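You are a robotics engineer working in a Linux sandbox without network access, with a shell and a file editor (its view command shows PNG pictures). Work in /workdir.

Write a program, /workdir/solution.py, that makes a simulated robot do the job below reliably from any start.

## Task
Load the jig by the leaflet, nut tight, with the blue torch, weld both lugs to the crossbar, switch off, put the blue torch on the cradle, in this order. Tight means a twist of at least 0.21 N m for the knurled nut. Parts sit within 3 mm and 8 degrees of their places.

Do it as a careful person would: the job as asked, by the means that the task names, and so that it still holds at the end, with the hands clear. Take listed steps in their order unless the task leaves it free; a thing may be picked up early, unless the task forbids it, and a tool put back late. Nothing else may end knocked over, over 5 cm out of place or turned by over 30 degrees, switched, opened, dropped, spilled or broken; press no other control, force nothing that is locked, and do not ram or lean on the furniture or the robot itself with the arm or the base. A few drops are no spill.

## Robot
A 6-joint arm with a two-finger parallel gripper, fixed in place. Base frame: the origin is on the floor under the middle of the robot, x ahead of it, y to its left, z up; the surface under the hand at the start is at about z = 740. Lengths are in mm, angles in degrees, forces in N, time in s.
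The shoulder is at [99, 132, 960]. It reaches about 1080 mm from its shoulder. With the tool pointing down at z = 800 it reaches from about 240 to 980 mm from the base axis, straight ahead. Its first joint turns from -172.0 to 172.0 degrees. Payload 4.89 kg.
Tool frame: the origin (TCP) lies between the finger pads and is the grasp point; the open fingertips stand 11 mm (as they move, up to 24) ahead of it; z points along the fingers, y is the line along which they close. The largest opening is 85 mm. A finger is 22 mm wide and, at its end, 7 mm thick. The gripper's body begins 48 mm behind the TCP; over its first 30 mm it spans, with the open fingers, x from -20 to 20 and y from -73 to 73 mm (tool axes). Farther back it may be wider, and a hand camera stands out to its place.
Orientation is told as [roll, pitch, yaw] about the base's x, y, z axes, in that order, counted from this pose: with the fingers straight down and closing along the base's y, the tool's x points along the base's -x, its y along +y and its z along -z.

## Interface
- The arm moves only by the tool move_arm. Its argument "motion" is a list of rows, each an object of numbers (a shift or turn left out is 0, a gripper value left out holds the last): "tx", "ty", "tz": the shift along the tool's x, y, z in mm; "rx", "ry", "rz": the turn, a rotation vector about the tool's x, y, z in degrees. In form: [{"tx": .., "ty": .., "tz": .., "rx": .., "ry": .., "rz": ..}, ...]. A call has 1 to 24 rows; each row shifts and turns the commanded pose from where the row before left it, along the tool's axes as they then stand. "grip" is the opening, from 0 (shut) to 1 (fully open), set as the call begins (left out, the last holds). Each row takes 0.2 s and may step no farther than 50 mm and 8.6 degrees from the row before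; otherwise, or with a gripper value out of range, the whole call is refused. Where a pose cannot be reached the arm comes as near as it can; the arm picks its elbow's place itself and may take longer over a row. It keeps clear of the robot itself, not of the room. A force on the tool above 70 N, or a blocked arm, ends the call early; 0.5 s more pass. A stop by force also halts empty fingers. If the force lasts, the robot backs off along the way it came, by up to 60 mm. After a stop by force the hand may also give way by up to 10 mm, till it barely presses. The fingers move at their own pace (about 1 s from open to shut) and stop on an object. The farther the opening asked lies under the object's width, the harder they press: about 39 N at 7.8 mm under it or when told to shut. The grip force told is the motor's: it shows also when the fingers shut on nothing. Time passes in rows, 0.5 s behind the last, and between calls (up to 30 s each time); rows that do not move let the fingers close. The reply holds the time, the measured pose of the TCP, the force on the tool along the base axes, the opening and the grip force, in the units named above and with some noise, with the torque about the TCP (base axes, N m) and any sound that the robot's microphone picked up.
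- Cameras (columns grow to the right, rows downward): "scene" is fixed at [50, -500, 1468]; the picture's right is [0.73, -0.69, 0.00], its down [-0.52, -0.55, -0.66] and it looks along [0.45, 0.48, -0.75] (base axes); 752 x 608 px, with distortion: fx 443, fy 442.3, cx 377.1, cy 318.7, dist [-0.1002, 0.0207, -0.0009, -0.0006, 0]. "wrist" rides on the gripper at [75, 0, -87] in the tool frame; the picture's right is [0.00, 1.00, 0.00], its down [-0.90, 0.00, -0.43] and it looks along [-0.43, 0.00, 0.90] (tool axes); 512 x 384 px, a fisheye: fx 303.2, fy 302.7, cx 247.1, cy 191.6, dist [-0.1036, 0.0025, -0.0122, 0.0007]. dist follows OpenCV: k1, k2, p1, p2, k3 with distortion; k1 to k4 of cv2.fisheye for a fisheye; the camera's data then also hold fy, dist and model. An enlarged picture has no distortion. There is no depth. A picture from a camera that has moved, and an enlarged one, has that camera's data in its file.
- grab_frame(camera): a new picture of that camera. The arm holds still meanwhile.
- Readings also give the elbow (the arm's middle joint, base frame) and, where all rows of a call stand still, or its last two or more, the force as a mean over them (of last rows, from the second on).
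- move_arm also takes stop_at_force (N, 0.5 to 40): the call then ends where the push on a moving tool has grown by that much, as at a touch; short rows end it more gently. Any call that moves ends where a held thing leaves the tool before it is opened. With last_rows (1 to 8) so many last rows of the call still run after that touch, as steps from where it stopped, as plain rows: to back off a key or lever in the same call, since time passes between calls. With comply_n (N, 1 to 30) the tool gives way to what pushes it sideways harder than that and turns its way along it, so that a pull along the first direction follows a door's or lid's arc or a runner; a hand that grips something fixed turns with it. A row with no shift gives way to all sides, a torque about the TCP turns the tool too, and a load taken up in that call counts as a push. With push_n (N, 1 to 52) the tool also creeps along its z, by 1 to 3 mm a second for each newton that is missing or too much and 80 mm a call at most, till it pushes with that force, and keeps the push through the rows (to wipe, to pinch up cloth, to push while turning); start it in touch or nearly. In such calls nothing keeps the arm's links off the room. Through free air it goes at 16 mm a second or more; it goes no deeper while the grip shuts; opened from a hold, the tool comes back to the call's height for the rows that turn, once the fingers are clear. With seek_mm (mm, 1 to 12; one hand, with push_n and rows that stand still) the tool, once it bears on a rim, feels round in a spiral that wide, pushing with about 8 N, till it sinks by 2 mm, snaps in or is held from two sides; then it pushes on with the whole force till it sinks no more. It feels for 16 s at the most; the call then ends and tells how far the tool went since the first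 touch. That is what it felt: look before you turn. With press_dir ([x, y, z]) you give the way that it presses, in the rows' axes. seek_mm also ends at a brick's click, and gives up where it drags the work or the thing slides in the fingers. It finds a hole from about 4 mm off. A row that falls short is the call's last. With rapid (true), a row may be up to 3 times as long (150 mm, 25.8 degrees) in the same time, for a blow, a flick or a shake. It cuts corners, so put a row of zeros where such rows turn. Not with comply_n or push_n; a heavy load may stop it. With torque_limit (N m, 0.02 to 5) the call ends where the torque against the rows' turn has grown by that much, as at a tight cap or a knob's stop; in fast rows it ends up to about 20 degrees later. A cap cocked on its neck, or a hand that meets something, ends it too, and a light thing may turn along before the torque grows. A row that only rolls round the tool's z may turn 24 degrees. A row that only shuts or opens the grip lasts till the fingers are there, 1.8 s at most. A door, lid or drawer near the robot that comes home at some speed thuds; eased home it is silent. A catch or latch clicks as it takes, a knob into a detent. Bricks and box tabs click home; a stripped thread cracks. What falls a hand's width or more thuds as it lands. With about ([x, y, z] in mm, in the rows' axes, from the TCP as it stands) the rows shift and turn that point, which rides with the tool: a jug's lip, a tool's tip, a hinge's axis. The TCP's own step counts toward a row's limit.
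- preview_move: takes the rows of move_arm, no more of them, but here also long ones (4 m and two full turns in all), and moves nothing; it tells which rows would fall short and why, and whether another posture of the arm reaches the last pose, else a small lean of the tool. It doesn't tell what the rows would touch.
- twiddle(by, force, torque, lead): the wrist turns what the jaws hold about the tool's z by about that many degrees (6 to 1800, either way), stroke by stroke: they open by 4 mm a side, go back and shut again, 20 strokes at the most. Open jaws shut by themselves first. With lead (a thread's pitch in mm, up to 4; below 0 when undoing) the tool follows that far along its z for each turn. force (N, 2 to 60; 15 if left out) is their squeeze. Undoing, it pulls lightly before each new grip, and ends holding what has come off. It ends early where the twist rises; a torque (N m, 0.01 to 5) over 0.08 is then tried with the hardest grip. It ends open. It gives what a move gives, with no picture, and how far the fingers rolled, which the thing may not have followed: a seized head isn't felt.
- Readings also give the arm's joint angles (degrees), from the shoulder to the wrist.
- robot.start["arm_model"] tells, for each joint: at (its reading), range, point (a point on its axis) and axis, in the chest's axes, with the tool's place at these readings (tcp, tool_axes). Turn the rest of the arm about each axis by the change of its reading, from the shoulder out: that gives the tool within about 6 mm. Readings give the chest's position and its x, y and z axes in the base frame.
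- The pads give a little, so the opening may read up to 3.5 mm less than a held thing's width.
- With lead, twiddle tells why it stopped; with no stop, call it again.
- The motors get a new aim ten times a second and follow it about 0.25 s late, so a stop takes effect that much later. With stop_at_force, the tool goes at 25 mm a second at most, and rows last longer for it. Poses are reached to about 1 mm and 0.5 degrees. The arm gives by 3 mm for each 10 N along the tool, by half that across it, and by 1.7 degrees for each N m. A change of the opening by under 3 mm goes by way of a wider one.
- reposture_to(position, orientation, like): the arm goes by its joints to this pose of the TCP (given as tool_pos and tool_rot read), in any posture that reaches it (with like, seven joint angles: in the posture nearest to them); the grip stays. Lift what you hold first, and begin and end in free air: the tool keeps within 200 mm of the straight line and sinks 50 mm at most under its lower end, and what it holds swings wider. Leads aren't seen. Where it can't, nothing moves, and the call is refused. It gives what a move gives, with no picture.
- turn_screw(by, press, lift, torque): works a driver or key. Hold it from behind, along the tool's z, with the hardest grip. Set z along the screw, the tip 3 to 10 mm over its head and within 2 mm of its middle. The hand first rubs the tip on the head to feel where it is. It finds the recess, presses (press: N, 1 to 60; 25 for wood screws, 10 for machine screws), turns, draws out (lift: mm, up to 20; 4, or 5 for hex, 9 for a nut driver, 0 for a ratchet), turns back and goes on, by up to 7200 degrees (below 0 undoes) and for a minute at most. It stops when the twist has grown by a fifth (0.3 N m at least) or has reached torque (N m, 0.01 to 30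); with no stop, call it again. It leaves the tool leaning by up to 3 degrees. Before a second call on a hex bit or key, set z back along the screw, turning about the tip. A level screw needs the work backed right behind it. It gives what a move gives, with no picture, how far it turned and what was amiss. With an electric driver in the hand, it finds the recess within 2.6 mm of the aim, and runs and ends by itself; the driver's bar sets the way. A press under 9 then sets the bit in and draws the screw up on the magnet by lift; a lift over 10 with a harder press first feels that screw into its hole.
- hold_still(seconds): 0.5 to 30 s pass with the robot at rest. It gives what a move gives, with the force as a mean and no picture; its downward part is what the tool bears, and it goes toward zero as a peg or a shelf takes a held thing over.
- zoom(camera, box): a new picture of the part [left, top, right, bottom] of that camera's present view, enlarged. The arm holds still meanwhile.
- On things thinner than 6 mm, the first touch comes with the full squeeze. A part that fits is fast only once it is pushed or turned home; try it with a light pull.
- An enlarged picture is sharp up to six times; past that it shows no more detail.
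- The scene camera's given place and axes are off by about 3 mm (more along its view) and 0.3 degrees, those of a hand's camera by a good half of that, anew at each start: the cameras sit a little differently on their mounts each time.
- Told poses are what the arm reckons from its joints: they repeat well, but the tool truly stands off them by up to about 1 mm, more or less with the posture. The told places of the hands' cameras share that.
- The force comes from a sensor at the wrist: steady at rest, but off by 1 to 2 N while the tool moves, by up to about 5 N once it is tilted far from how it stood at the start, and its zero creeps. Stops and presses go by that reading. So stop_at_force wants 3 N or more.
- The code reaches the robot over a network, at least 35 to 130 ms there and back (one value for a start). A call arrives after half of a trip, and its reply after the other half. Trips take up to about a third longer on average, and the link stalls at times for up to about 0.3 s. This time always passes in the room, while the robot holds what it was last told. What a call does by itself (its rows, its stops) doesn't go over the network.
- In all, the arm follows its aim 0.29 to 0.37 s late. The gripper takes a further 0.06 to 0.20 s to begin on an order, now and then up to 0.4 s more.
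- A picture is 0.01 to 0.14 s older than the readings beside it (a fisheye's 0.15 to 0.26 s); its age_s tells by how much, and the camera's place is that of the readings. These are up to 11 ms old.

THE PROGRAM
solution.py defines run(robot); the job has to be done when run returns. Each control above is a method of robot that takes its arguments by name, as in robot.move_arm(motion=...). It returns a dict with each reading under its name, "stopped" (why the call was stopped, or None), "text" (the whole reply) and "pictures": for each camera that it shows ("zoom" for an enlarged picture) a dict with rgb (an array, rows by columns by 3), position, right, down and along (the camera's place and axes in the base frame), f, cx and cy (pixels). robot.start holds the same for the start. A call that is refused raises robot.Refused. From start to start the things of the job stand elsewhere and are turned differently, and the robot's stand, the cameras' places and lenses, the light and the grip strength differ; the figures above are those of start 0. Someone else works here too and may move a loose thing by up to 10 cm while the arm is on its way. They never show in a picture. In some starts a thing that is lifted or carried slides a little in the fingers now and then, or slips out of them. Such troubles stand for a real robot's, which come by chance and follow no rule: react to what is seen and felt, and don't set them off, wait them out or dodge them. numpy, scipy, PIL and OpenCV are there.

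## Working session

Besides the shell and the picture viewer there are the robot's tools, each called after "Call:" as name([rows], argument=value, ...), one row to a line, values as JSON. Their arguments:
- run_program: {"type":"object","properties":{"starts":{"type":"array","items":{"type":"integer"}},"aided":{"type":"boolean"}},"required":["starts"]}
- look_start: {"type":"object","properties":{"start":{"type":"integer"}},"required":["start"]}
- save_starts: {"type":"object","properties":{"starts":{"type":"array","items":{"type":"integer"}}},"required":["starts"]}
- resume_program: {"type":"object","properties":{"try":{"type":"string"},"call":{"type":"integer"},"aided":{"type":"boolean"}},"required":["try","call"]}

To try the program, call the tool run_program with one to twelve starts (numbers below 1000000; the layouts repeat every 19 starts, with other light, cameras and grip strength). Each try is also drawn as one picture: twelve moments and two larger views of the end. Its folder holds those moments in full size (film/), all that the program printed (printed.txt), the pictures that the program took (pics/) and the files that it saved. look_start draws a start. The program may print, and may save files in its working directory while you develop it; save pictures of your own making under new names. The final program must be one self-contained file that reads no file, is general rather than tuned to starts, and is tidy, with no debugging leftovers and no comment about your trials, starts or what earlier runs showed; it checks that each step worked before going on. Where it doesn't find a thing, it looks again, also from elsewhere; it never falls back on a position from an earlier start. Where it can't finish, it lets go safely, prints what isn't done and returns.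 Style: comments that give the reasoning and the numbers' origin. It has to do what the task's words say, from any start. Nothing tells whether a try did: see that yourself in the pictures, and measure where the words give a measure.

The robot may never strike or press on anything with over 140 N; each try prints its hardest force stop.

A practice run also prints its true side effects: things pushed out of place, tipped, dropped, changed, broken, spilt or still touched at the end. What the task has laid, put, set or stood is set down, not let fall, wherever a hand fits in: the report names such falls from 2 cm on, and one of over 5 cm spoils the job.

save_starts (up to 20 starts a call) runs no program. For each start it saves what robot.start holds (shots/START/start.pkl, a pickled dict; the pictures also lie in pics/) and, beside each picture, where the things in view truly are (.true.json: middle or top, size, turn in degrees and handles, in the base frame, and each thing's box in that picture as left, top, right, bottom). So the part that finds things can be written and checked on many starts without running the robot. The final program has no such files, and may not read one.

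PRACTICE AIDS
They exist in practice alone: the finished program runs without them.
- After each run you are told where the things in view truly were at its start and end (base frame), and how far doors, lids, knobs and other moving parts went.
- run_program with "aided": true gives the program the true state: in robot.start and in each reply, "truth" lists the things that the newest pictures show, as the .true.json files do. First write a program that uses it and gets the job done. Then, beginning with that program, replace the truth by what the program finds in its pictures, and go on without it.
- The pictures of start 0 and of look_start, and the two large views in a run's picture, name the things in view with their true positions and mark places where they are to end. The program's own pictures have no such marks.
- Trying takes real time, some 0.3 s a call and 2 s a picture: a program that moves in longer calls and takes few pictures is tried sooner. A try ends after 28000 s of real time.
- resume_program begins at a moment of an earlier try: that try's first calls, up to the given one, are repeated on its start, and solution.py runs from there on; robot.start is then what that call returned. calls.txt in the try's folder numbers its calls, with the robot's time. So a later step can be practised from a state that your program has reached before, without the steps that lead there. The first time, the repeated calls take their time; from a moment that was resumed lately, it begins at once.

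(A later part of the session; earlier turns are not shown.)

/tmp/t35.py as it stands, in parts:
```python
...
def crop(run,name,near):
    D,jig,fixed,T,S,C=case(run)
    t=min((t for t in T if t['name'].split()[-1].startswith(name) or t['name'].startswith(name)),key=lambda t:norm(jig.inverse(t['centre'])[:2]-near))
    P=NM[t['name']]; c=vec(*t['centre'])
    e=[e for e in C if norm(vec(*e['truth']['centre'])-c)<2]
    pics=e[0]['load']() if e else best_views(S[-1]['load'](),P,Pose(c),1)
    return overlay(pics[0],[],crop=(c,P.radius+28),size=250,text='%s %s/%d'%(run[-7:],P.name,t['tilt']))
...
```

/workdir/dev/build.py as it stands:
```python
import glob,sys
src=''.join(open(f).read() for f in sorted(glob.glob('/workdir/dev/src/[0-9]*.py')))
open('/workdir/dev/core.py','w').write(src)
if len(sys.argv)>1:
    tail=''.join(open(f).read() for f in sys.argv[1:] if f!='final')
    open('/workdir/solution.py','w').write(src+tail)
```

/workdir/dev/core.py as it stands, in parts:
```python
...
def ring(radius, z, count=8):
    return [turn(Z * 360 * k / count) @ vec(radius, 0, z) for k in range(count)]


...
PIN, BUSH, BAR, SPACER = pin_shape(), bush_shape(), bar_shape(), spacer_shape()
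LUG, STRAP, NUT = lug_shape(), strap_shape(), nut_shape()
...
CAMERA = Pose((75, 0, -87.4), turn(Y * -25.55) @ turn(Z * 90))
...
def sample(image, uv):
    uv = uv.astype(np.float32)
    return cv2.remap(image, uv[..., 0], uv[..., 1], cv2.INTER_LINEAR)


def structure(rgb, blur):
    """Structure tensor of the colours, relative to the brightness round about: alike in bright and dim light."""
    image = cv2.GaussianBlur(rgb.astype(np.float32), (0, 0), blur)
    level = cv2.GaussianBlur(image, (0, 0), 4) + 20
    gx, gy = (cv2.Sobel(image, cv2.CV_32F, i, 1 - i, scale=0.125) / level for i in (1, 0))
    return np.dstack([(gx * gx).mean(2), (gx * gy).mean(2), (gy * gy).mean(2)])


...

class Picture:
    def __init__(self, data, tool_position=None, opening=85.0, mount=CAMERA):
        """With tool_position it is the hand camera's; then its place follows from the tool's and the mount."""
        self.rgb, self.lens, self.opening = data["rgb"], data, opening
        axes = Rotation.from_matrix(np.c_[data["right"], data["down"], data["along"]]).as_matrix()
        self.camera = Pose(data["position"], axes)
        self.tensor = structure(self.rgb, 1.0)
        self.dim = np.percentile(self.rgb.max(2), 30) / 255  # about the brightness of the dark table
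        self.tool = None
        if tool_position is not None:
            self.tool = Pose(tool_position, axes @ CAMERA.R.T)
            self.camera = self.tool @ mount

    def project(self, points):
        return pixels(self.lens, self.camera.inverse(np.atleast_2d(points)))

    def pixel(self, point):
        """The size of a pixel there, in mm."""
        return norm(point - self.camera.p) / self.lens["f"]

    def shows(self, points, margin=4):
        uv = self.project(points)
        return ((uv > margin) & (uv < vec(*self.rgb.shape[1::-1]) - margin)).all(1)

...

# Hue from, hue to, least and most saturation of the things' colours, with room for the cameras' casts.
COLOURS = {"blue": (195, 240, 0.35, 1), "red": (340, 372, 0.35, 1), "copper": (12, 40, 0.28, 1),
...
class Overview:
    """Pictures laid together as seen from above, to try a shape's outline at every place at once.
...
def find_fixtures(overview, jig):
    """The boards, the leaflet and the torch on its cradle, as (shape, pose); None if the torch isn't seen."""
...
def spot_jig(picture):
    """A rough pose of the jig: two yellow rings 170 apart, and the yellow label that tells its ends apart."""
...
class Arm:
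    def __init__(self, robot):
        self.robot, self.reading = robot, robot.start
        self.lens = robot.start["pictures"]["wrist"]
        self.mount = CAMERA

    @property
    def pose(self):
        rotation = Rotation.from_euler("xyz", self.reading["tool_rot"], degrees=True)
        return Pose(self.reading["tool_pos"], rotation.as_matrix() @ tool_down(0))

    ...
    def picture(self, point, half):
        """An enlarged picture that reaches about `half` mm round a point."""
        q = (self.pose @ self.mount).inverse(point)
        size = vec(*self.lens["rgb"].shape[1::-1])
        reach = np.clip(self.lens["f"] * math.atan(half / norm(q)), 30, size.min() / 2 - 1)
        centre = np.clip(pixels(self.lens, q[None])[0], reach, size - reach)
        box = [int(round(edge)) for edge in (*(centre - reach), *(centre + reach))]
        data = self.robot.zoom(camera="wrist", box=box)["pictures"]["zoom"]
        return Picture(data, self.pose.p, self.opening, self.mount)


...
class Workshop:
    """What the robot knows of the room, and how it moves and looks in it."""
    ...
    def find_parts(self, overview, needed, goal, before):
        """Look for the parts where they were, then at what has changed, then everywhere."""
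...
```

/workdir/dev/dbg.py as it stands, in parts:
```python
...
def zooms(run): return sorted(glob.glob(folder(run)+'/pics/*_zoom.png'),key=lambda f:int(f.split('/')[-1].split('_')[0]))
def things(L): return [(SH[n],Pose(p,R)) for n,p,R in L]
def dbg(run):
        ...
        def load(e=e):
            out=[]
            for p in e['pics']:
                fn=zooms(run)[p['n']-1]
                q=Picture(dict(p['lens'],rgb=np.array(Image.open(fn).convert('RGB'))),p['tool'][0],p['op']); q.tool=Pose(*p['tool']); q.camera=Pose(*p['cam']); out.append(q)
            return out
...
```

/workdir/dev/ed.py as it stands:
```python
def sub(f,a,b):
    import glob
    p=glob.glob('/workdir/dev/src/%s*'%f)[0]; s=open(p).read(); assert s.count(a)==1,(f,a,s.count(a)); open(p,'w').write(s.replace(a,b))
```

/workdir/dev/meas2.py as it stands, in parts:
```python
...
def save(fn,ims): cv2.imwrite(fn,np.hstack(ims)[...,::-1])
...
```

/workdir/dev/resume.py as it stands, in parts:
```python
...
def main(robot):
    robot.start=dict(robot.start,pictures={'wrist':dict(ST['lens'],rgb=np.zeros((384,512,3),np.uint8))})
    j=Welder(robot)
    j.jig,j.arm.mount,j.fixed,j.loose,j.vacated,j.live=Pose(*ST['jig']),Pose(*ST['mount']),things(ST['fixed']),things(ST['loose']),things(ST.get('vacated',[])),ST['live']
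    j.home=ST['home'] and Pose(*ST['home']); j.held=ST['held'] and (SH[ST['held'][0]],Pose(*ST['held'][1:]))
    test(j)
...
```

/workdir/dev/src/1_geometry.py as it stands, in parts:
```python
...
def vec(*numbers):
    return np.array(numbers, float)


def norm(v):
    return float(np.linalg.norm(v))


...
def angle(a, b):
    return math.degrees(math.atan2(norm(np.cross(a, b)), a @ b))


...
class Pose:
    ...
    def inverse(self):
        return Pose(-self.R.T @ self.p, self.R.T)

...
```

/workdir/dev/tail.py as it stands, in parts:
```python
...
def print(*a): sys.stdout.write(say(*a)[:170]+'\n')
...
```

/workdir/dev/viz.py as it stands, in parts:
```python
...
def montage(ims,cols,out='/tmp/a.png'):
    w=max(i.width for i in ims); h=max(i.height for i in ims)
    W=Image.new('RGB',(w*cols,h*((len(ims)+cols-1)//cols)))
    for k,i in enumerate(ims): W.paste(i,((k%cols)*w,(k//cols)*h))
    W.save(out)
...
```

```bash
cd /workdir; ls runs/033_start128/pics | head -8; ls runs/033_start128/pics | wc -l; cat dev/dbg.py; cat /tmp/b3.py; python3 - <<'E'
import json,glob
f=sorted(glob.glob('/workdir/runs/033_start128/pics/*.json'))
print(json.load(open(f[5])))
E
```

```text
000_scene.json
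000_scene.png
000_wrist.json
000_wrist.png
003_zoom.json
003_zoom.png
005_zoom.json
005_zoom.png
330
import sys; sys.path.insert(0,'/workdir/dev')
from viz import *
import core,pickle,glob
SH={s.name:s for s in vars(core).values() if isinstance(s,Shape)}
def folder(run): return sorted(glob.glob('/workdir/runs/*'+run))[-1]
def zooms(run): return sorted(glob.glob(folder(run)+'/pics/*_zoom.png'),key=lambda f:int(f.split('/')[-1].split('_')[0]))
def things(L): return [(SH[n],Pose(p,R)) for n,p,R in L]
def dbg(run):
    f=folder(run); D=pickle.load(open(f+'/dbg.pkl','rb'))
    if '/010_' in f:
        ns=[int(l.split()[0][1:]) for l in open(f+'/log.txt') if l.strip().endswith('zoom')]
        for e in D['pics']:
            for p in e['pics']: p['n']=ns.index(p['n'])+1
    for e in D['pics']:
        def load(e=e):
            out=[]
            for p in e['pics']:
                fn=zooms(run)[p['n']-1]
                q=Picture(dict(p['lens'],rgb=np.array(Image.open(fn).convert('RGB'))),p['tool'][0],p['op']); q.tool=Pose(*p['tool']); q.camera=Pose(*p['cam']); out.append(q)
            return out
        e['load']=load
    return D
def show(run,ns,size=400,cols=4,marks=True):
    D=dbg(run); ims=[]
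    for e in D['pics']:
        if e['n'] in ns:
            ims+=[overlay(p,[(SH[e['shape']],Pose(*e['pose']))] if marks else [],things(e['others']),size=size,text='%s %d'%(e['tag'],e['n'])) for p in e['load']()]
    return ims
def raw(run,ns,size=400): return [Image.open(zooms(run)[n-1]).convert('RGB').resize((size,size)) for n in ns]
if __name__=='__main__':
    montage(show(sys.argv[1],list(map(int,sys.argv[2:]))),4)
# first surveys, offline: compare with what the old version found
import sys; sys.path.insert(0,'/workdir/dev')
from dbg import *
import time
cv2.setNumThreads(1)
runs=[f.split('/')[-1] for f in sorted(glob.glob('/workdir/runs/01[67]_start*'))][int(sys.argv[1])::2]
for r in runs:
    D=dbg(r); S=[e for e in D['pics'] if e['tag']=='survey']; e=S[0]
    w=Workshop.__new__(Workshop); w.jig=Pose(*e['pose']); w.fixed=things(e['others']); w.mirages=[]; w.loose=[]; w.vacated=[]; w.bumps=[]
    t0=time.time(); ov=Overview(e['load'](),w.jig((90,0,0)),(310,700),w.jig.R)
    got=[]; ad=w.adopt
    def spy(s,least): got.extend(s); ad(s,least)
    w.adopt=spy; w.find_parts(ov,PIN,None,None); old=things(e['loose']); out=[]
    for sh,q in w.loose:
        if not any(a is sh and norm(q.p-b.p)<8 for a,b in old): out.append('NEW %s%s/%d'%(sh.name[:3],w.jig.inverse(q.p).astype(int),angle(q.axis,Z)))
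    for sh,q in old:
        if not any(a is sh and norm(q.p-b.p)<8 for a,b in w.loose): out.append('GONE %s%s/%d'%(sh.name[:3],w.jig.inverse(q.p).astype(int),angle(q.axis,Z)))
    bar=dict(w.loose).get(BAR)
    bs=[(s,p) for s,a,p in got if a is BAR]
    print(r,len(w.loose),*out,'bar %.2f/%d'%(max([s for s,p in bs if norm(p.p-bar.p)<15]),angle(bar.axis,Z)) if bar else 'NOBAR','false %.2f'%max([0]+[s for s,p in bs if not bar or norm(p.p-bar.p)>60]),'%ds'%(time.time()-t0),flush=True)
{'position': [437.7, -192.9, 1014.1], 'right': [0.706, 0.7082, -0.0029], 'down': [0.4987, -0.4943, 0.712], 'along': [0.5028, -0.5042, -0.7021], 'f': 413.5, 'cx': 256.0, 'cy': 386.2, 'age_s': 0.201}
```

```bash
cd /workdir; cat > /tmp/n1.py <<'E'
import sys,json; sys.path.insert(0,'/workdir/dev')
from dbg import *
run='033_start128'; nut=vec(871,-166,751)
ims=[]
for k,f in enumerate(zooms(run)):
    d=json.load(open(f[:-3]+'json')); d['rgb']=np.array(Image.open(f).convert('RGB')); p=Picture(d)
    if p.shows(nut[None],20)[0]:
        u,v=p.project(nut)[0]; r=45/p.pixel(nut)
        im=Image.fromarray(d['rgb']).crop((int(u-r),int(v-r),int(u+r),int(v+r))).resize((250,250),Image.BICUBIC)
        ImageDraw.Draw(im).text((3,3),'%s %.2fmm'%(f.split('/')[-1][:3],p.pixel(nut)),fill='yellow'); ims.append(im)
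print(len(ims)); montage(ims[:24],6)
E
python3 /tmp/n1.py
```

```text
21
```

View /tmp/a.png

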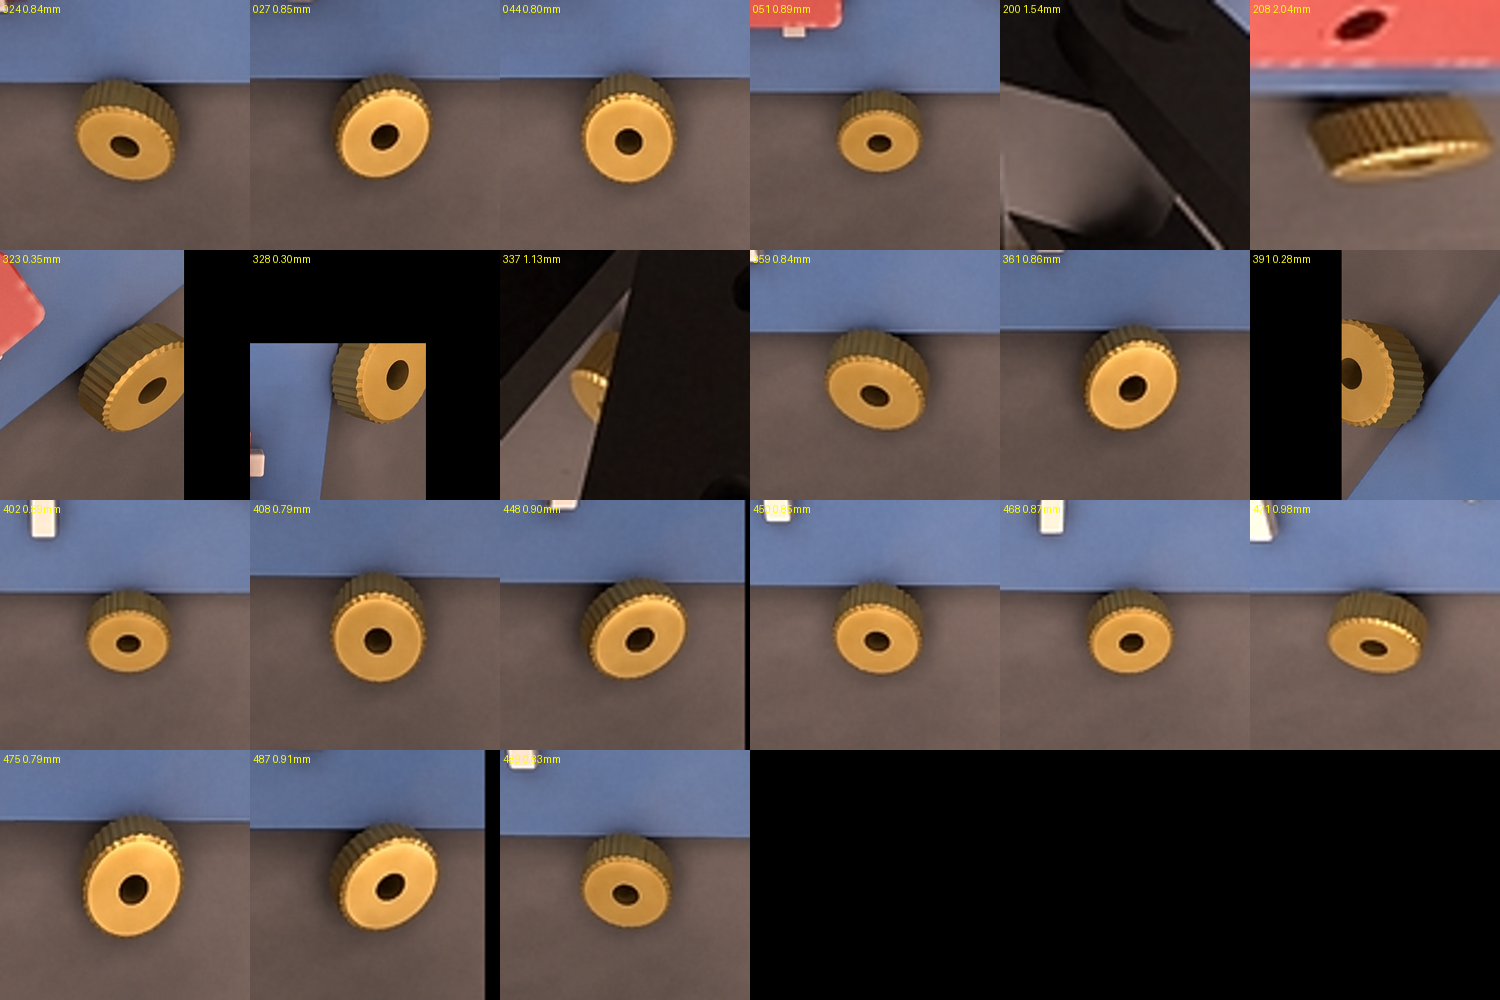

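```bash
cd /workdir; cat > /tmp/n2.py <<'E'
import sys,json,os; sys.path.insert(0,'/workdir/dev')
from dbg import *
def truth(s):
    T=json.load(open(glob.glob(f'/workdir/shots/{s%19}/pics/*scene.true.json')[0])); return T
print(str(truth(14))[:600])
E
python3 /tmp/n2.py; ls shots; ls -d runs/*/ | wc -l; for r in runs/*/; do echo $(basename $r) $(ls $r/pics 2>/dev/null | wc -l); done | awk '$2>100' | wc -l
```

```text
{'time_s': 0.0, 'things': [{'name': 'crossbar', 'centre': [635.0, -190.0, 760.0], 'size': [40.0, 220.0, 40.0], 'yaw': -133.0, 'tilt': 0, 'foot_top_z': [740.0, 780.0], 'box': [175, 263, 278, 336]}, {'name': 'locating pin', 'centre': [645.0, 2.0, 777.0], 'size': [30.0, 30.0, 75.0], 'yaw': 45.0, 'tilt': 0, 'foot_top_z': [740.0, 815.0], 'box': [133, 273, 155, 302]}, {'name': 'pivot bush', 'centre': [858.0, -11.0, 765.0], 'size': [19.0, 19.0, 50.0], 'yaw': -36.0, 'tilt': 0, 'foot_top_z': [740.0, 790.0], 'box': [178, 226, 193, 247]}, {'name': 'copper spacer', 'centre': [286.0, -648.0, 750.0], 'size'
0
1
10
11
12
13
14
15
16
17
18
2
3
4
5
6
7
8
9
164
127
```

```bash
cd /workdir; cat > /tmp/n2.py <<'E'
import sys,json,os,re; sys.path.insert(0,'/workdir/dev')
from dbg import *
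cv2.setNumThreads(1)
def truth(s):
    L=[]
    for f in glob.glob(f'/workdir/shots/{s%19}/pics/*.true.json'): L+=json.load(open(f))['things']
    return L
seen=set(); OUT={}
for r in sorted(glob.glob('/workdir/runs/*/'),reverse=True):
    r=r.split('/')[-2]; s=int(r.split('start')[1])
    Z_=zooms(r)
    if len(Z_)<20 or s in seen or int(r[:3]) in (29,30,27): continue
    P=[]
    for f in Z_[:14]:
        d=json.load(open(f[:-3]+'json')); d['rgb']=np.array(Image.open(f).convert('RGB')); P.append(Picture(d))
    if P[0].camera.p[2]<900: continue
    seen.add(s); S={'nut':[],'spa':[],'strap':[],'torch':[],'board':[]}
    for t in truth(s):
        k={'knurled nut':'nut','copper spacer':'spa','clamp strap':'strap','blue pin board':'board'}.get(t['name'])
        if not k: continue
        c=np.array(t['centre']); rad={'nut':9,'spa':9.5,'strap':8,'board':30}[k]
        pts=c+np.array(ring(rad,{'nut':7,'spa':8,'strap':5,'board':-2}[k],16))
        for p in P[4:]:
            if p.shows(pts,10).all() and angle(p.camera.p-c,Z)<25: S[k].append(sample(p.rgb,p.project(pts)[None])[0])
    allpix=np.vstack([p.rgb[::8,::8].reshape(-1,3) for p in P[4:]])
    OUT[s]=dict(run=r,S={k:np.vstack(v) for k,v in S.items() if v},pix=allpix,cal=np.vstack([p.rgb[::8,::8].reshape(-1,3) for p in P[:4]]),wrist=np.array(Image.open(f'/workdir/runs/{r}/pics/000_wrist.png').convert('RGB'))[::4,::4].reshape(-1,3))
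pickle.dump(OUT,open('/tmp/col.pkl','wb')); print(len(OUT))
E
python3 /tmp/n2.py; cat > /tmp/n3.py <<'E'
import pickle,numpy as np,cv2
O=pickle.load(open('/tmp/col.pkl','rb'))
def hsv(a): return cv2.cvtColor((a[None]/255).astype(np.float32),cv2.COLOR_RGB2HSV)[0]
def cast(p):
    p=p[(p.max(1)<240)&(p.min(1)>25)].astype(float); c=np.median(p/p.mean(1,keepdims=True),0); return c
rows=[]
for s,o in O.items():
    c=cast(o['pix']); c2=cast(o['cal']); row=[s,c,c2]
    for k in ('nut','spa'):
        a=o['S'].get(k)
        if a is None: row+=[0,0,0,0]; continue
        h=hsv(a); m=(h[:,1]>.25)&(h[:,0]<100); 
        hb=hsv(a/c2)
        row+=[np.median(h[m,0]) if m.any() else 0,np.median(hb[m,0]) if m.any() else 0,np.median(h[:,1]),np.median(h[:,2])]
    rows.append(row)
np.set_printoptions(precision=2,suppress=True,linewidth=200)
rows.sort(key=lambda r:r[3])
for r in rows[:16]+rows[-8:]: print(r[0],r[1],r[2],'nut %.0f>%.0f s%.2f v%.2f  spa %.0f>%.0f s%.2f v%.2f'%tuple(r[3:]))
A=np.array([r[3:] for r in rows if r[3] and r[7]])
for k,n in ((0,'nut'),(1,'nut wb'),(4,'spa'),(5,'spa wb')): print(n,np.percentile(A[:,k],[0,5,25,50,75,95,100]).round())
print(np.percentile([r[1] for r in rows],[0,5,50,95,100],axis=0))
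E
python3 /tmp/n3.py
```

```text
86
28 [0.96 1.01 1.03] [0.97 1.01 1.02] nut 0>0 s0.16 v1.00  spa 25>24 s0.53 v0.65
42 [1. 1. 1.] [1.01 1.   1.  ] nut 0>0 s0.18 v0.97  spa 24>24 s0.58 v0.64
4 [0.99 1.01 1.  ] [1.03 1.02 0.95] nut 0>0 s0.00 v0.00  spa 0>0 s0.00 v0.00
128 [1.16 0.96 0.87] [1.18 0.96 0.87] nut 34>47 s0.65 v0.90  spa 20>25 s0.68 v0.83
33 [1.06 0.98 0.96] [1.07 0.99 0.95] nut 40>46 s0.58 v0.82  spa 22>24 s0.61 v0.80
38 [1.03 0.99 0.98] [1.04 0.99 0.98] nut 41>44 s0.59 v0.47  spa 23>25 s0.58 v0.91
133 [1.   0.99 1.  ] [1.01 1.   1.  ] nut 43>43 s0.58 v0.45  spa 24>24 s0.56 v0.78
53 [1.02 1.   0.98] [1.03 1.01 0.97] nut 43>44 s0.61 v0.31  spa 24>23 s0.61 v0.49
114 [1. 1. 1.] [1.01 1.   0.99] nut 43>44 s0.59 v0.46  spa 24>24 s0.53 v0.95
21 [1.01 1.   0.98] [1.02 1.   0.98] nut 43>45 s0.58 v0.66  spa 25>26 s0.55 v0.93
40 [1.02 1.   0.98] [1.03 1.01 0.97] nut 44>45 s0.58 v0.69  spa 26>26 s0.55 v0.96
121 [1.02 0.98 1.  ] [1.02 0.99 0.99] nut 44>48 s0.50 v1.00  spa 22>24 s0.59 v0.70
37 [1.02 1.   0.98] [1.02 1.   0.98] nut 44>46 s0.56 v0.87  spa 24>24 s0.57 v0.78
113 [1.02 1.   0.98] [1.02 1.   0.98] nut 44>46 s0.55 v0.89  spa 25>26 s0.57 v0.92
34 [0.99 1.   1.  ] [1. 1. 1.] nut 45>44 s0.55 v0.41  spa 24>24 s0.58 v0.71
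56 [1.   1.   0.99] [1.01 1.   0.99] nut 45>45 s0.54 v0.85  spa 24>24 s0.57 v0.79
46 [0.98 1.   1.02] [0.98 1.   1.02] nut 60>55 s0.31 v1.00  spa 24>24 s0.56 v0.69
122 [1. 1. 1.] [1.01 1.01 0.99] nut 60>60 s0.23 v1.00  spa 24>24 s0.57 v0.76
126 [0.99 1.01 1.  ] [1.   1.01 1.  ] nut 60>57 s0.34 v1.00  spa 25>24 s0.53 v0.90
117 [1.01 1.01 0.99] [1.01 1.01 0.98] nut 60>61 s0.38 v1.00  spa 23>23 s0.59 v0.79
104 [1.02 0.96 1.02] [1.03 0.96 1.01] nut 60>72 s0.24 v1.00  spa 20>24 s0.57 v0.77
51 [0.96 1.01 1.03] [0.97 1.01 1.03] nut 61>53 s0.33 v1.00  spa 26>24 s0.53 v0.72
125 [0.87 1.02 1.11] [0.88 1.02 1.11] nut 62>45 s0.40 v0.88  spa 28>23 s0.46 v0.63
127 [0.98 1.01 1.02] [0.99 1.01 1.01] nut 67>61 s0.26 v0.98  spa 25>24 s0.54 v0.79
nut [34. 43. 46. 50. 57. 60. 67.]
nut wb [43. 44. 46. 49. 56. 64. 75.]
spa [20. 22. 23. 24. 24. 25. 28.]
spa wb [22. 23. 23. 24. 24. 25. 26.]
[[0.87 0.96 0.87]
 [0.94 0.98 0.96]
 [1.   1.   1.  ]
 [1.04 1.01 1.06]
 [1.16 1.02 1.11]]
```

```bash
cd /workdir; cat >> /tmp/n3.py <<'E'
D=np.array([cast(o['wrist'])-cast(o['pix']) for o in O.values()]); print('wrist-survey',np.percentile(D,[0,5,50,95,100],axis=0))
D=np.array([cast(o['cal'])-cast(o['pix']) for o in O.values()]); print('cal-survey',np.percentile(D,[0,5,50,95,100],axis=0))
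for k in ('nut','spa','strap','board'):
  for wb in (0,1):
    R=[]
    for s,o in O.items():
        a=o['S'].get(k)
        if a is None or s==4: continue
        c=cast(o['cal']); h=hsv(np.minimum(a*(c.max()/c if wb else 1),255)); hh=np.where(h[:,0]>300,h[:,0]-360,h[:,0])
        R.append([np.median(hh),np.median(h[:,1])])
    print(k,wb,np.percentile(R,[0,5,50,95,100],axis=0).T.round(2).tolist())
E
python3 /tmp/n3.py | tail -19
```

```text
 [1.16 1.02 1.11]]
wrist-survey [[-0.01  0.   -0.02]
 [-0.01  0.   -0.02]
 [-0.    0.01 -0.01]
 [ 0.    0.02 -0.  ]
 [ 0.01  0.03  0.  ]]
cal-survey [[ 0.    0.   -0.06]
 [ 0.    0.   -0.01]
 [ 0.01  0.   -0.01]
 [ 0.01  0.01 -0.  ]
 [ 0.04  0.01 -0.  ]]
nut 0 [[34.43, 43.26, 50.51, 60.0, 67.08], [0.16, 0.21, 0.45, 0.58, 0.65]]
nut 1 [[43.07, 43.83, 49.88, 60.0, 61.21], [0.1, 0.18, 0.45, 0.57, 0.59]]
spa 0 [[19.86, 22.09, 23.78, 25.47, 28.05], [0.44, 0.49, 0.56, 0.6, 0.68]]
spa 1 [[22.44, 22.86, 23.66, 24.57, 25.6], [0.44, 0.52, 0.57, 0.58, 0.59]]
strap 0 [[-2.54, 0.0, 2.6, 4.12, 4.79], [0.45, 0.48, 0.54, 0.59, 0.66]]
strap 1 [[1.22, 1.73, 2.28, 2.89, 3.09], [0.49, 0.51, 0.53, 0.57, 0.58]]
board 0 [[215.56, 215.67, 216.73, 218.69, 221.69], [0.35, 0.44, 0.53, 0.55, 0.58]]
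board 1 [[216.44, 216.45, 216.97, 217.36, 217.53], [0.51, 0.51, 0.52, 0.53, 0.54]]
```

```bash
cd /workdir; python3 - <<'E'
import sys; sys.path.insert(0,'/workdir/dev')
from ed import sub
sub('3','''class Picture:
    def __init__(self, data, tool_position=None, opening=85.0, mount=CAMERA):
        """With tool_position it is the hand camera's; then its place follows from the tool's and the mount."""
        self.rgb, self.lens, self.opening = data["rgb"], data, opening
''','''def white_balance(rgb):
    """Gains that take a camera's colour cast out, from a wide picture: most of the table and the room is grey."""
    colours = rgb[(rgb.min(2) > 15) & (rgb.max(2) < 240)].astype(float)
    cast = np.median(colours / colours.mean(1, keepdims=True), 0)
    return cast.max() / cast  # none is under 1, so a glare stays white


class Picture:
    def __init__(self, data, tool_position=None, opening=85.0, mount=CAMERA, gains=None):
        """With tool_position it is the hand camera's; then its place follows from the tool's and the mount."""
        gains = white_balance(data["rgb"]) if gains is None else gains
        self.rgb = np.minimum(data["rgb"] * gains + 0.5, 255).astype(np.uint8)
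        self.lens, self.opening = data, opening
''')
sub('3','self.tensor = structure(self.rgb, 1.0)','self.tensor = structure(data["rgb"], 1.0)')
sub('5','''        self.mount = CAMERA
''','''        self.mount, self.gains = CAMERA, white_balance(self.lens["rgb"])
''')
sub('5','Picture(data, self.pose.p, self.opening, self.mount)','Picture(data, self.pose.p, self.opening, self.mount, self.gains)')
sub('4',"with room for the cameras' casts.","with room for shade and gloss.")
s=open('/workdir/dev/dbg.py').read()
s=s.replace("p['tool'][0],p['op']);","p['tool'][0],p['op'],gains=G);").replace("    for e in D['pics']:\n        def load","    G=white_balance(np.array(Image.open(f+'/pics/000_wrist.png').convert('RGB')))\n    for e in D['pics']:\n        def load")
open('/workdir/dev/dbg.py','w').write(s)
s=open('/workdir/dev/resume.py').read()
s=s.replace("rgb=np.zeros((384,512,3),np.uint8)","rgb=np.full((384,512,3),100,np.uint8)")
open('/workdir/dev/resume.py','w').write(s)
E
python3 dev/build.py; nproc; cat > /tmp/n4.py <<'E'
import sys,json; sys.path.insert(0,'/workdir/dev')
from dbg import *
O=pickle.load(open('/tmp/col.pkl','rb')); R=[];J=[]
for s,o in O.items():
    g=white_balance(o['wrist'][None]); g2=white_balance(o['pix'][None]); R.append(g/g.mean()-g2/g2.mean())
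    out=[]
    for cam in ('wrist','scene'):
        f=f'/workdir/runs/{o["run"]}/pics/000_{cam}'; d=json.load(open(f+'.json')); d['rgb']=np.array(Image.open(f+'.png').convert('RGB'))
        out+=[spot_jig(Picture(d,gains=np.ones(3))) is not None,spot_jig(Picture(d)) is not None]
    J.append(out)
print(np.percentile(R,[0,5,50,95,100],axis=0).round(3)); print(np.sum(J,0),len(J))
E
python3 /tmp/n4.py; (python3 /tmp/b3.py 0 > /tmp/o0 2>&1 & python3 /tmp/b3.py 1 >/tmp/o1 2>&1; wait); cat /tmp/o0 /tmp/o1
```

```text
2
[[-0.005 -0.026 -0.002]
 [-0.002 -0.019  0.001]
 [ 0.001 -0.007  0.006]
 [ 0.005 -0.001  0.018]
 [ 0.007 -0.     0.023]]
[56 54 68 65] 86
016_start23 11 bar 0.74/0 false 0.20 17s
016_start27 11 bar 0.80/0 false 0.00 18s
016_start30 11 bar 0.62/0 false 0.24 18s
016_start34 11 bar 0.74/0 false 0.00 16s
016_start40 11 bar 0.71/0 false 0.00 14s
016_start43 11 bar 0.77/0 false 0.18 13s
017_start100 11 bar 0.73/0 false 0.00 12s
017_start102 11 bar 0.73/0 false 0.38 12s
017_start112 11 bar 0.72/0 false 0.21 12s
017_start96 11 bar 0.69/0 false 0.19 12s
017_start98 11 bar 0.68/0 false 0.24 12s
016_start25 11 bar 0.77/0 false 0.25 17s
016_start28 11 bar 0.67/0 false 0.23 17s
016_start32 11 bar 0.71/0 false 0.00 18s
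016_start38 11 NEW bus[166 271  -7]/87 GONE bus[-55 -20   8]/0 bar 0.64/0 false 0.00 17s
016_start41 11 bar 0.72/0 false 0.28 14s
016_start55 11 NEW spa[ 260 -241    0]/48 GONE spa[ 254 -241   -6]/0 bar 0.63/0 false 0.22 12s
017_start101 11 bar 0.70/0 false 0.24 13s
017_start103 11 bar 0.59/0 false 0.00 13s
017_start95 11 bar 0.72/0 false 0.00 13s
017_start97 11 NEW pin[-119  276   35]/0 GONE pin[-123  416   21]/0 bar 0.63/0 false 0.00 12s
017_start99 11 NEW pin[160 220  20]/0 GONE pin[-26 -11  20]/0 bar 0.80/0 false 0.21 12s
```

```bash
cd /workdir; cat > /tmp/b4.py <<'E'
# first surveys, offline, against the truth
import sys,json; sys.path.insert(0,'/workdir/dev')
from dbg import *
import time
cv2.setNumThreads(1)
NM={'crossbar':BAR,'locating pin':PIN,'pivot bush':BUSH,'copper spacer':SPACER,'lug plate':LUG,'clamp strap':STRAP,'knurled nut':NUT}
def truth(s):
    L=[]
    for f in glob.glob(f'/workdir/shots/{s%19}/pics/*.true.json'):
        for t in json.load(open(f))['things']:
            if t['name'] in NM and not any(a is NM[t['name']] and norm(b-t['centre'])<3 for a,b in L): L.append((NM[t['name']],np.array(t['centre'])))
    return L
runs={}
for f in sorted(glob.glob('/workdir/runs/0[123]*_start*/dbg.pkl')):
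    r=f.split('/')[-2]
    if int(r[:3]) in (16,17,19,21,26,28,31,32): runs[int(r.split('start')[1])]=r
for s,r in sorted(runs.items())[int(sys.argv[1])::2]:
    D=dbg(r); e=[e for e in D['pics'] if e['tag']=='survey'][0]
    w=Workshop.__new__(Workshop); w.jig=Pose(*e['pose']); w.mirages=[]; w.loose=[]; w.vacated=[]; w.bumps=[]
    ov=Overview(e['load'](),w.jig((90,0,0)),(310,700),w.jig.R); w.fixed=find_fixtures(ov,w.jig)
    oldf=things(e['others']); out=['FIX '+a.name for a,b in oldf if not any(a is c and norm(b.p-d.p)<8 for c,d in w.fixed)]
    w.find_parts(ov,PIN,None,None); T=truth(s); old=things(e['loose'])
    for sh,q in w.loose:
        if not any(a is sh and norm(q.p-b)<10 for a,b in T): out.append('FALSE %s%s'%(sh.name[:3],w.jig.inverse(q.p).astype(int)))
    for sh,b in T:
        if not any(a is sh and norm(q.p-b)<10 for a,q in w.loose): out.append('MISS %s%s'%(sh.name[:3],w.jig.inverse(b).astype(int)))
    print(r,len(T),len(w.loose),*out,'| old miss',sum(not any(a is sh and norm(q.p-b)<10 for a,q in old) for sh,b in T),flush=True)
E
(timeout 560 python3 /tmp/b4.py 0 > /tmp/o0 2>&1 & timeout 560 python3 /tmp/b4.py 1 >/tmp/o1 2>&1; wait); cat /tmp/o0 /tmp/o1 | wc -l;  cat /tmp/o0 /tmp/o1 | grep -v "11 11 | old miss 0"
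```

```text
42
021_start23 11 11 FIX leaflet | old miss 0
019_start30 11 11 FIX leaflet | old miss 0
032_start66 11 11 FALSE pin[-73 -21  21] MISS pin[-72 -19  37] | old miss 1
017_start97 11 11 | old miss 1
017_start99 11 11 | old miss 1
021_start28 11 11 FALSE bus[-75 -19  22] MISS bus[118 314  -6] | old miss 1
028_start38 11 11 FALSE bus[-117  196   23] MISS bus[-119  195    9] | old miss 1
026_start115 11 11 FALSE bus[-134   36   23] MISS bus[-138   37    9] | old miss 1
```

```bash
cd /workdir; cat > /tmp/n5.py <<'E'
import sys,json,inspect; sys.path.insert(0,'/workdir/dev')
from dbg import *
O=pickle.load(open('/tmp/col.pkl','rb'))
src=inspect.getsource(core.spot_jig)
F={}
for th in (0.18,0.22,0.27):
    g=dict(vars(core)); exec(src.replace('> 0.27','> %s'%th),g); F[th]=g['spot_jig']
R=[];bad=collections.Counter()
for s,o in O.items():
    out=[];ps=[]
    for cam in ('wrist','scene'):
        f=f'/workdir/runs/{o["run"]}/pics/000_{cam}'; d=json.load(open(f+'.json')); d['rgb']=np.array(Image.open(f+'.png').convert('RGB'))
        raw_,wb=Picture(d,gains=np.ones(3)),Picture(d)
        ps+=[F[.27](raw_)]+[F[t](wb) for t in F]
    ok=[p for p in ps if p]
    if ok:
        m=np.median([p.p for p in ok],0)
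        for k,p in enumerate(ps):
            if p and norm(p.p-m)>25: bad[k]+=1
    out=[p is not None for p in ps]; R.append(out+[out[k] or out[k+4] for k in range(4)])
    if out[0]!=out[3] or out[4]!=out[7]: print(s,np.array(out,int),white_balance(d['rgb']).round(2))
print(np.sum(R,0),bad)
E
python3 /tmp/n5.py
```

```text
129 [1 1 1 0 1 0 1 1] [1. 1. 1.]
126 [1 1 1 0 1 0 1 1] [1.12 1.02 1.  ]
125 [0 1 1 1 1 1 1 1] [1.   1.   1.05]
66 [1 1 1 1 1 0 1 0] [1.   1.   1.04]
104 [0 1 1 1 0 0 0 0] [1.   1.01 1.04]
107 [1 1 1 1 1 0 1 0] [1.02 1.   1.01]
28 [1 1 1 1 1 1 1 0] [1.04 1.   1.01]
23 [1 1 1 1 1 0 1 0] [1.   1.   1.04]
19 [1 1 1 0 1 1 1 1] [1.01 1.   1.03]
95 [1 1 1 1 0 0 1 1] [1.11 1.05 1.  ]
47 [1 1 1 0 1 1 1 1] [1.   1.02 1.06]
[56 65 61 54 68 66 78 65 81 84 85 82] Counter()
```

```bash
cd /workdir; python3 - <<'E'
import sys; sys.path.insert(0,'/workdir/dev')
from ed import sub
sub('4','(rgb.max(2) + 15) > 0.27','(rgb.max(2) + 15) > 0.22')
E
python3 dev/build.py
```

```text
(no output)
```

Call:
save_starts(starts=[1000,1001,1002,1003,1004,1005,1006,1007,1008,1009,1010,1011,1012,1013,1014,1015,1016,1017,1018,1019])

```text
shots/1000: start.pkl, pics/000_scene.true.json, pics/000_wrist.true.json
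shots/1001: start.pkl, pics/000_scene.true.json, pics/000_wrist.true.json
shots/1002: start.pkl, pics/000_scene.true.json, pics/000_wrist.true.json
shots/1003: start.pkl, pics/000_scene.true.json, pics/000_wrist.true.json
shots/1004: start.pkl, pics/000_scene.true.json, pics/000_wrist.true.json
shots/1005: start.pkl, pics/000_scene.true.json, pics/000_wrist.true.json
shots/1006: start.pkl, pics/000_scene.true.json, pics/000_wrist.true.json
shots/1007: start.pkl, pics/000_scene.true.json, pics/000_wrist.true.json
shots/1008: start.pkl, pics/000_scene.true.json, pics/000_wrist.true.json
shots/1009: start.pkl, pics/000_scene.true.json, pics/000_wrist.true.json
shots/1010: start.pkl, pics/000_scene.true.json, pics/000_wrist.true.json
shots/1011: start.pkl, pics/000_scene.true.json, pics/000_wrist.true.json
shots/1012: start.pkl, pics/000_scene.true.json, pics/000_wrist.true.json
shots/1013: start.pkl, pics/000_scene.true.json, pics/000_wrist.true.json
shots/1014: start.pkl, pics/000_scene.true.json, pics/000_wrist.true.json
shots/1015: start.pkl, pics/000_scene.true.json, pics/000_wrist.true.json
shots/1016: start.pkl, pics/000_scene.true.json, pics/000_wrist.true.json
shots/1017: start.pkl, pics/000_scene.true.json, pics/000_wrist.true.json
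shots/1018: start.pkl, pics/000_scene.true.json, pics/000_wrist.true.json
shots/1019: start.pkl, pics/000_scene.true.json, pics/000_wrist.true.json
```

Call:
save_starts(starts=[1020,1021,1022,1023,1024,1025,1026,1027,1028,1029,1030,1031,1032,1033,1034,1035,1036,1037,1038,1039])

```text
shots/1020: start.pkl, pics/000_scene.true.json, pics/000_wrist.true.json
shots/1021: start.pkl, pics/000_scene.true.json, pics/000_wrist.true.json
shots/1022: start.pkl, pics/000_scene.true.json, pics/000_wrist.true.json
shots/1023: start.pkl, pics/000_scene.true.json, pics/000_wrist.true.json
shots/1024: start.pkl, pics/000_scene.true.json, pics/000_wrist.true.json
shots/1025: start.pkl, pics/000_scene.true.json, pics/000_wrist.true.json
shots/1026: start.pkl, pics/000_scene.true.json, pics/000_wrist.true.json
shots/1027: start.pkl, pics/000_scene.true.json, pics/000_wrist.true.json
shots/1028: start.pkl, pics/000_scene.true.json, pics/000_wrist.true.json
shots/1029: start.pkl, pics/000_scene.true.json, pics/000_wrist.true.json
shots/1030: start.pkl, pics/000_scene.true.json, pics/000_wrist.true.json
shots/1031: start.pkl, pics/000_scene.true.json, pics/000_wrist.true.json
shots/1032: start.pkl, pics/000_scene.true.json, pics/000_wrist.true.json
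shots/1033: start.pkl, pics/000_scene.true.json, pics/000_wrist.true.json
shots/1034: start.pkl, pics/000_scene.true.json, pics/000_wrist.true.json
shots/1035: start.pkl, pics/000_scene.true.json, pics/000_wrist.true.json
shots/1036: start.pkl, pics/000_scene.true.json, pics/000_wrist.true.json
shots/1037: start.pkl, pics/000_scene.true.json, pics/000_wrist.true.json
shots/1038: start.pkl, pics/000_scene.true.json, pics/000_wrist.true.json
shots/1039: start.pkl, pics/000_scene.true.json, pics/000_wrist.true.json
```

```bash
cd /workdir; cat > /tmp/n6.py <<'E'
import sys,json; sys.path.insert(0,'/workdir/dev')
from dbg import *
O=pickle.load(open('/tmp/col.pkl','rb'))
def met(rgb):
    g=white_balance(rgb); c=rgb[60:250,100:400].astype(np.float32).mean(2)
    noise=np.median(np.abs(c-cv2.medianBlur(c,3)))+np.mean(np.minimum(np.abs(cv2.Laplacian(c,cv2.CV_32F)),8))/4
    a=np.percentile(np.hypot(cv2.Sobel(c,cv2.CV_32F,1,0,ksize=1),cv2.Sobel(c,cv2.CV_32F,0,1,ksize=1)),99.5); cb=cv2.GaussianBlur(c,(0,0),2)
    b=np.percentile(np.hypot(cv2.Sobel(cb,cv2.CV_32F,1,0,ksize=1),cv2.Sobel(cb,cv2.CV_32F,0,1,ksize=1)),99.5)
    return [g.max(),np.median(c),noise,a/b,(c>250).mean()]
old={s:met(np.array(Image.open(f'/workdir/runs/{o["run"]}/pics/000_wrist.png').convert('RGB'))) for s,o in O.items()}
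new={s:met(pickle.load(open(f'/workdir/shots/{s}/start.pkl','rb'))['pictures']['wrist']['rgb']) for s in range(1000,1040)}
np.set_printoptions(precision=2,suppress=True,linewidth=200)
print(np.percentile(list(old.values()),[0,5,50,95,100],axis=0))
for k,n in enumerate(['cast','bright','noise','sharp','clip']):
    L=sorted(new,key=lambda s:new[s][k]); print(n,[(s,round(float(new[s][k]),2)) for s in L[:3]+L[-4:]])
ims=[]
for s in new:
    im=Image.fromarray(pickle.load(open(f'/workdir/shots/{s}/start.pkl','rb'))['pictures']['wrist']['rgb']).resize((200,150)); ImageDraw.Draw(im).text((2,2),'%d/%d'%(s,s%19),fill='yellow'); ims.append(im)
M=Image.new('RGB',(1600,750))
for k,im in enumerate(ims): M.paste(im,(k%8*200,k//8*150))
M.save('/tmp/a.png')
E
python3 /tmp/n6.py
```

```text
[[  1.    69.33   0.49   1.71   0.  ]
 [  1.01  91.75   0.9    2.04   0.  ]
 [  1.04 109.17   1.18   2.45   0.  ]
 [  1.12 132.83   2.21   2.91   0.  ]
 [  1.34 147.     2.26   3.33   0.01]]
cast [(1033, 1.0), (1035, 1.0), (1009, 1.01), (1039, 1.07), (1031, 1.07), (1019, 1.08), (1006, 1.08)]
bright [(1034, 84.67), (1010, 89.33), (1001, 89.67), (1030, 130.0), (1032, 130.33), (1024, 144.0), (1019, 145.33)]
noise [(1039, 0.92), (1010, 0.93), (1031, 0.94), (1013, 2.18), (1003, 2.2), (1002, 2.23), (1029, 2.25)]
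sharp [(1006, 1.91), (1002, 1.92), (1011, 1.95), (1005, 2.94), (1004, 2.95), (1029, 2.96), (1023, 3.27)]
clip [(1001, 0.0), (1009, 0.0), (1010, 0.0), (1025, 0.0), (1020, 0.0), (1019, 0.0), (1024, 0.01)]
```

View /tmp/a.png

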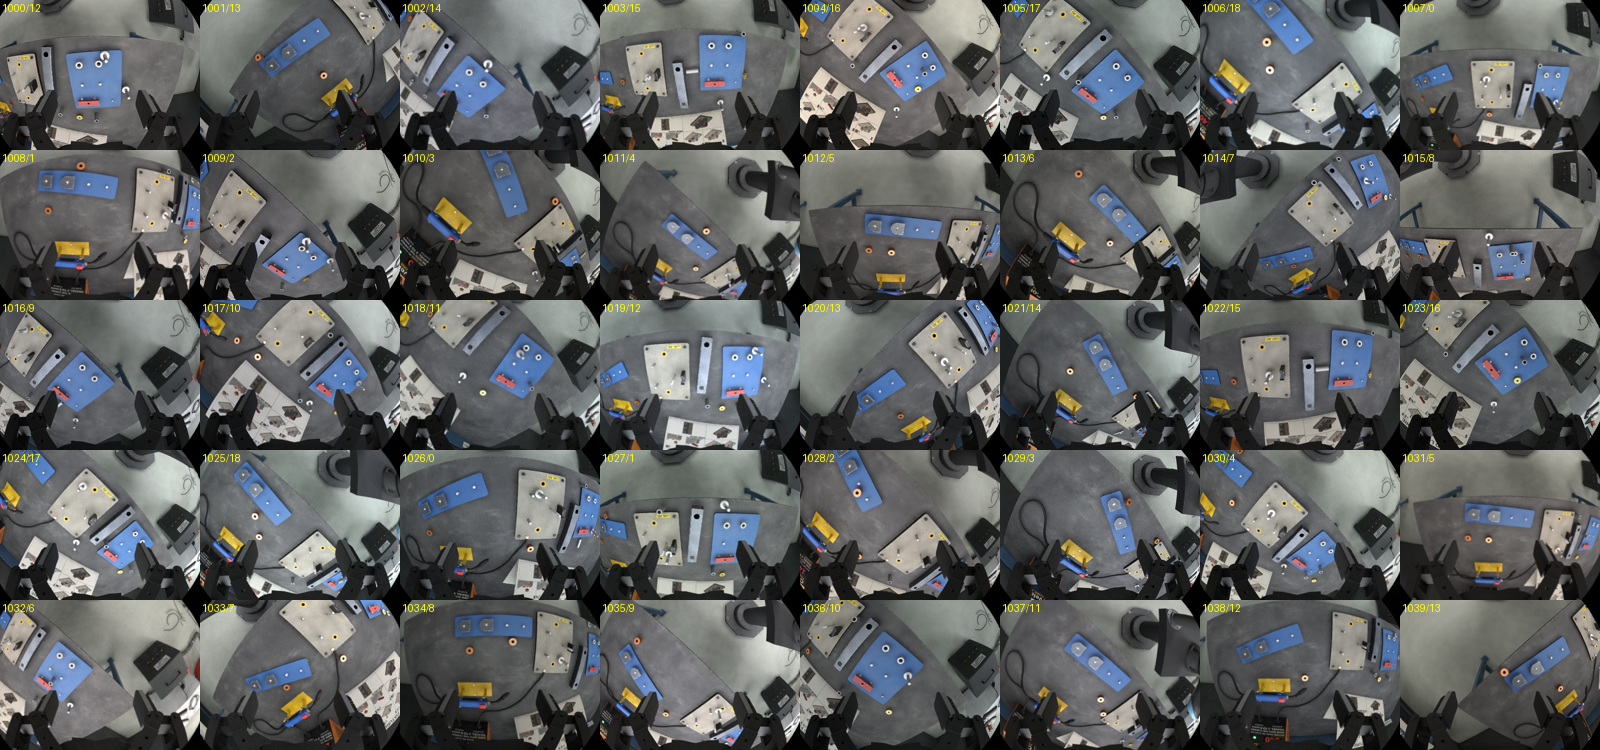

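```bash
cd /workdir; python3 dev/build.py final; awk 'length>120' solution.py | wc -l; cp solution.py dev/solution_034.py; cp -r dev/src dev/src_v034
```

```text
0
```

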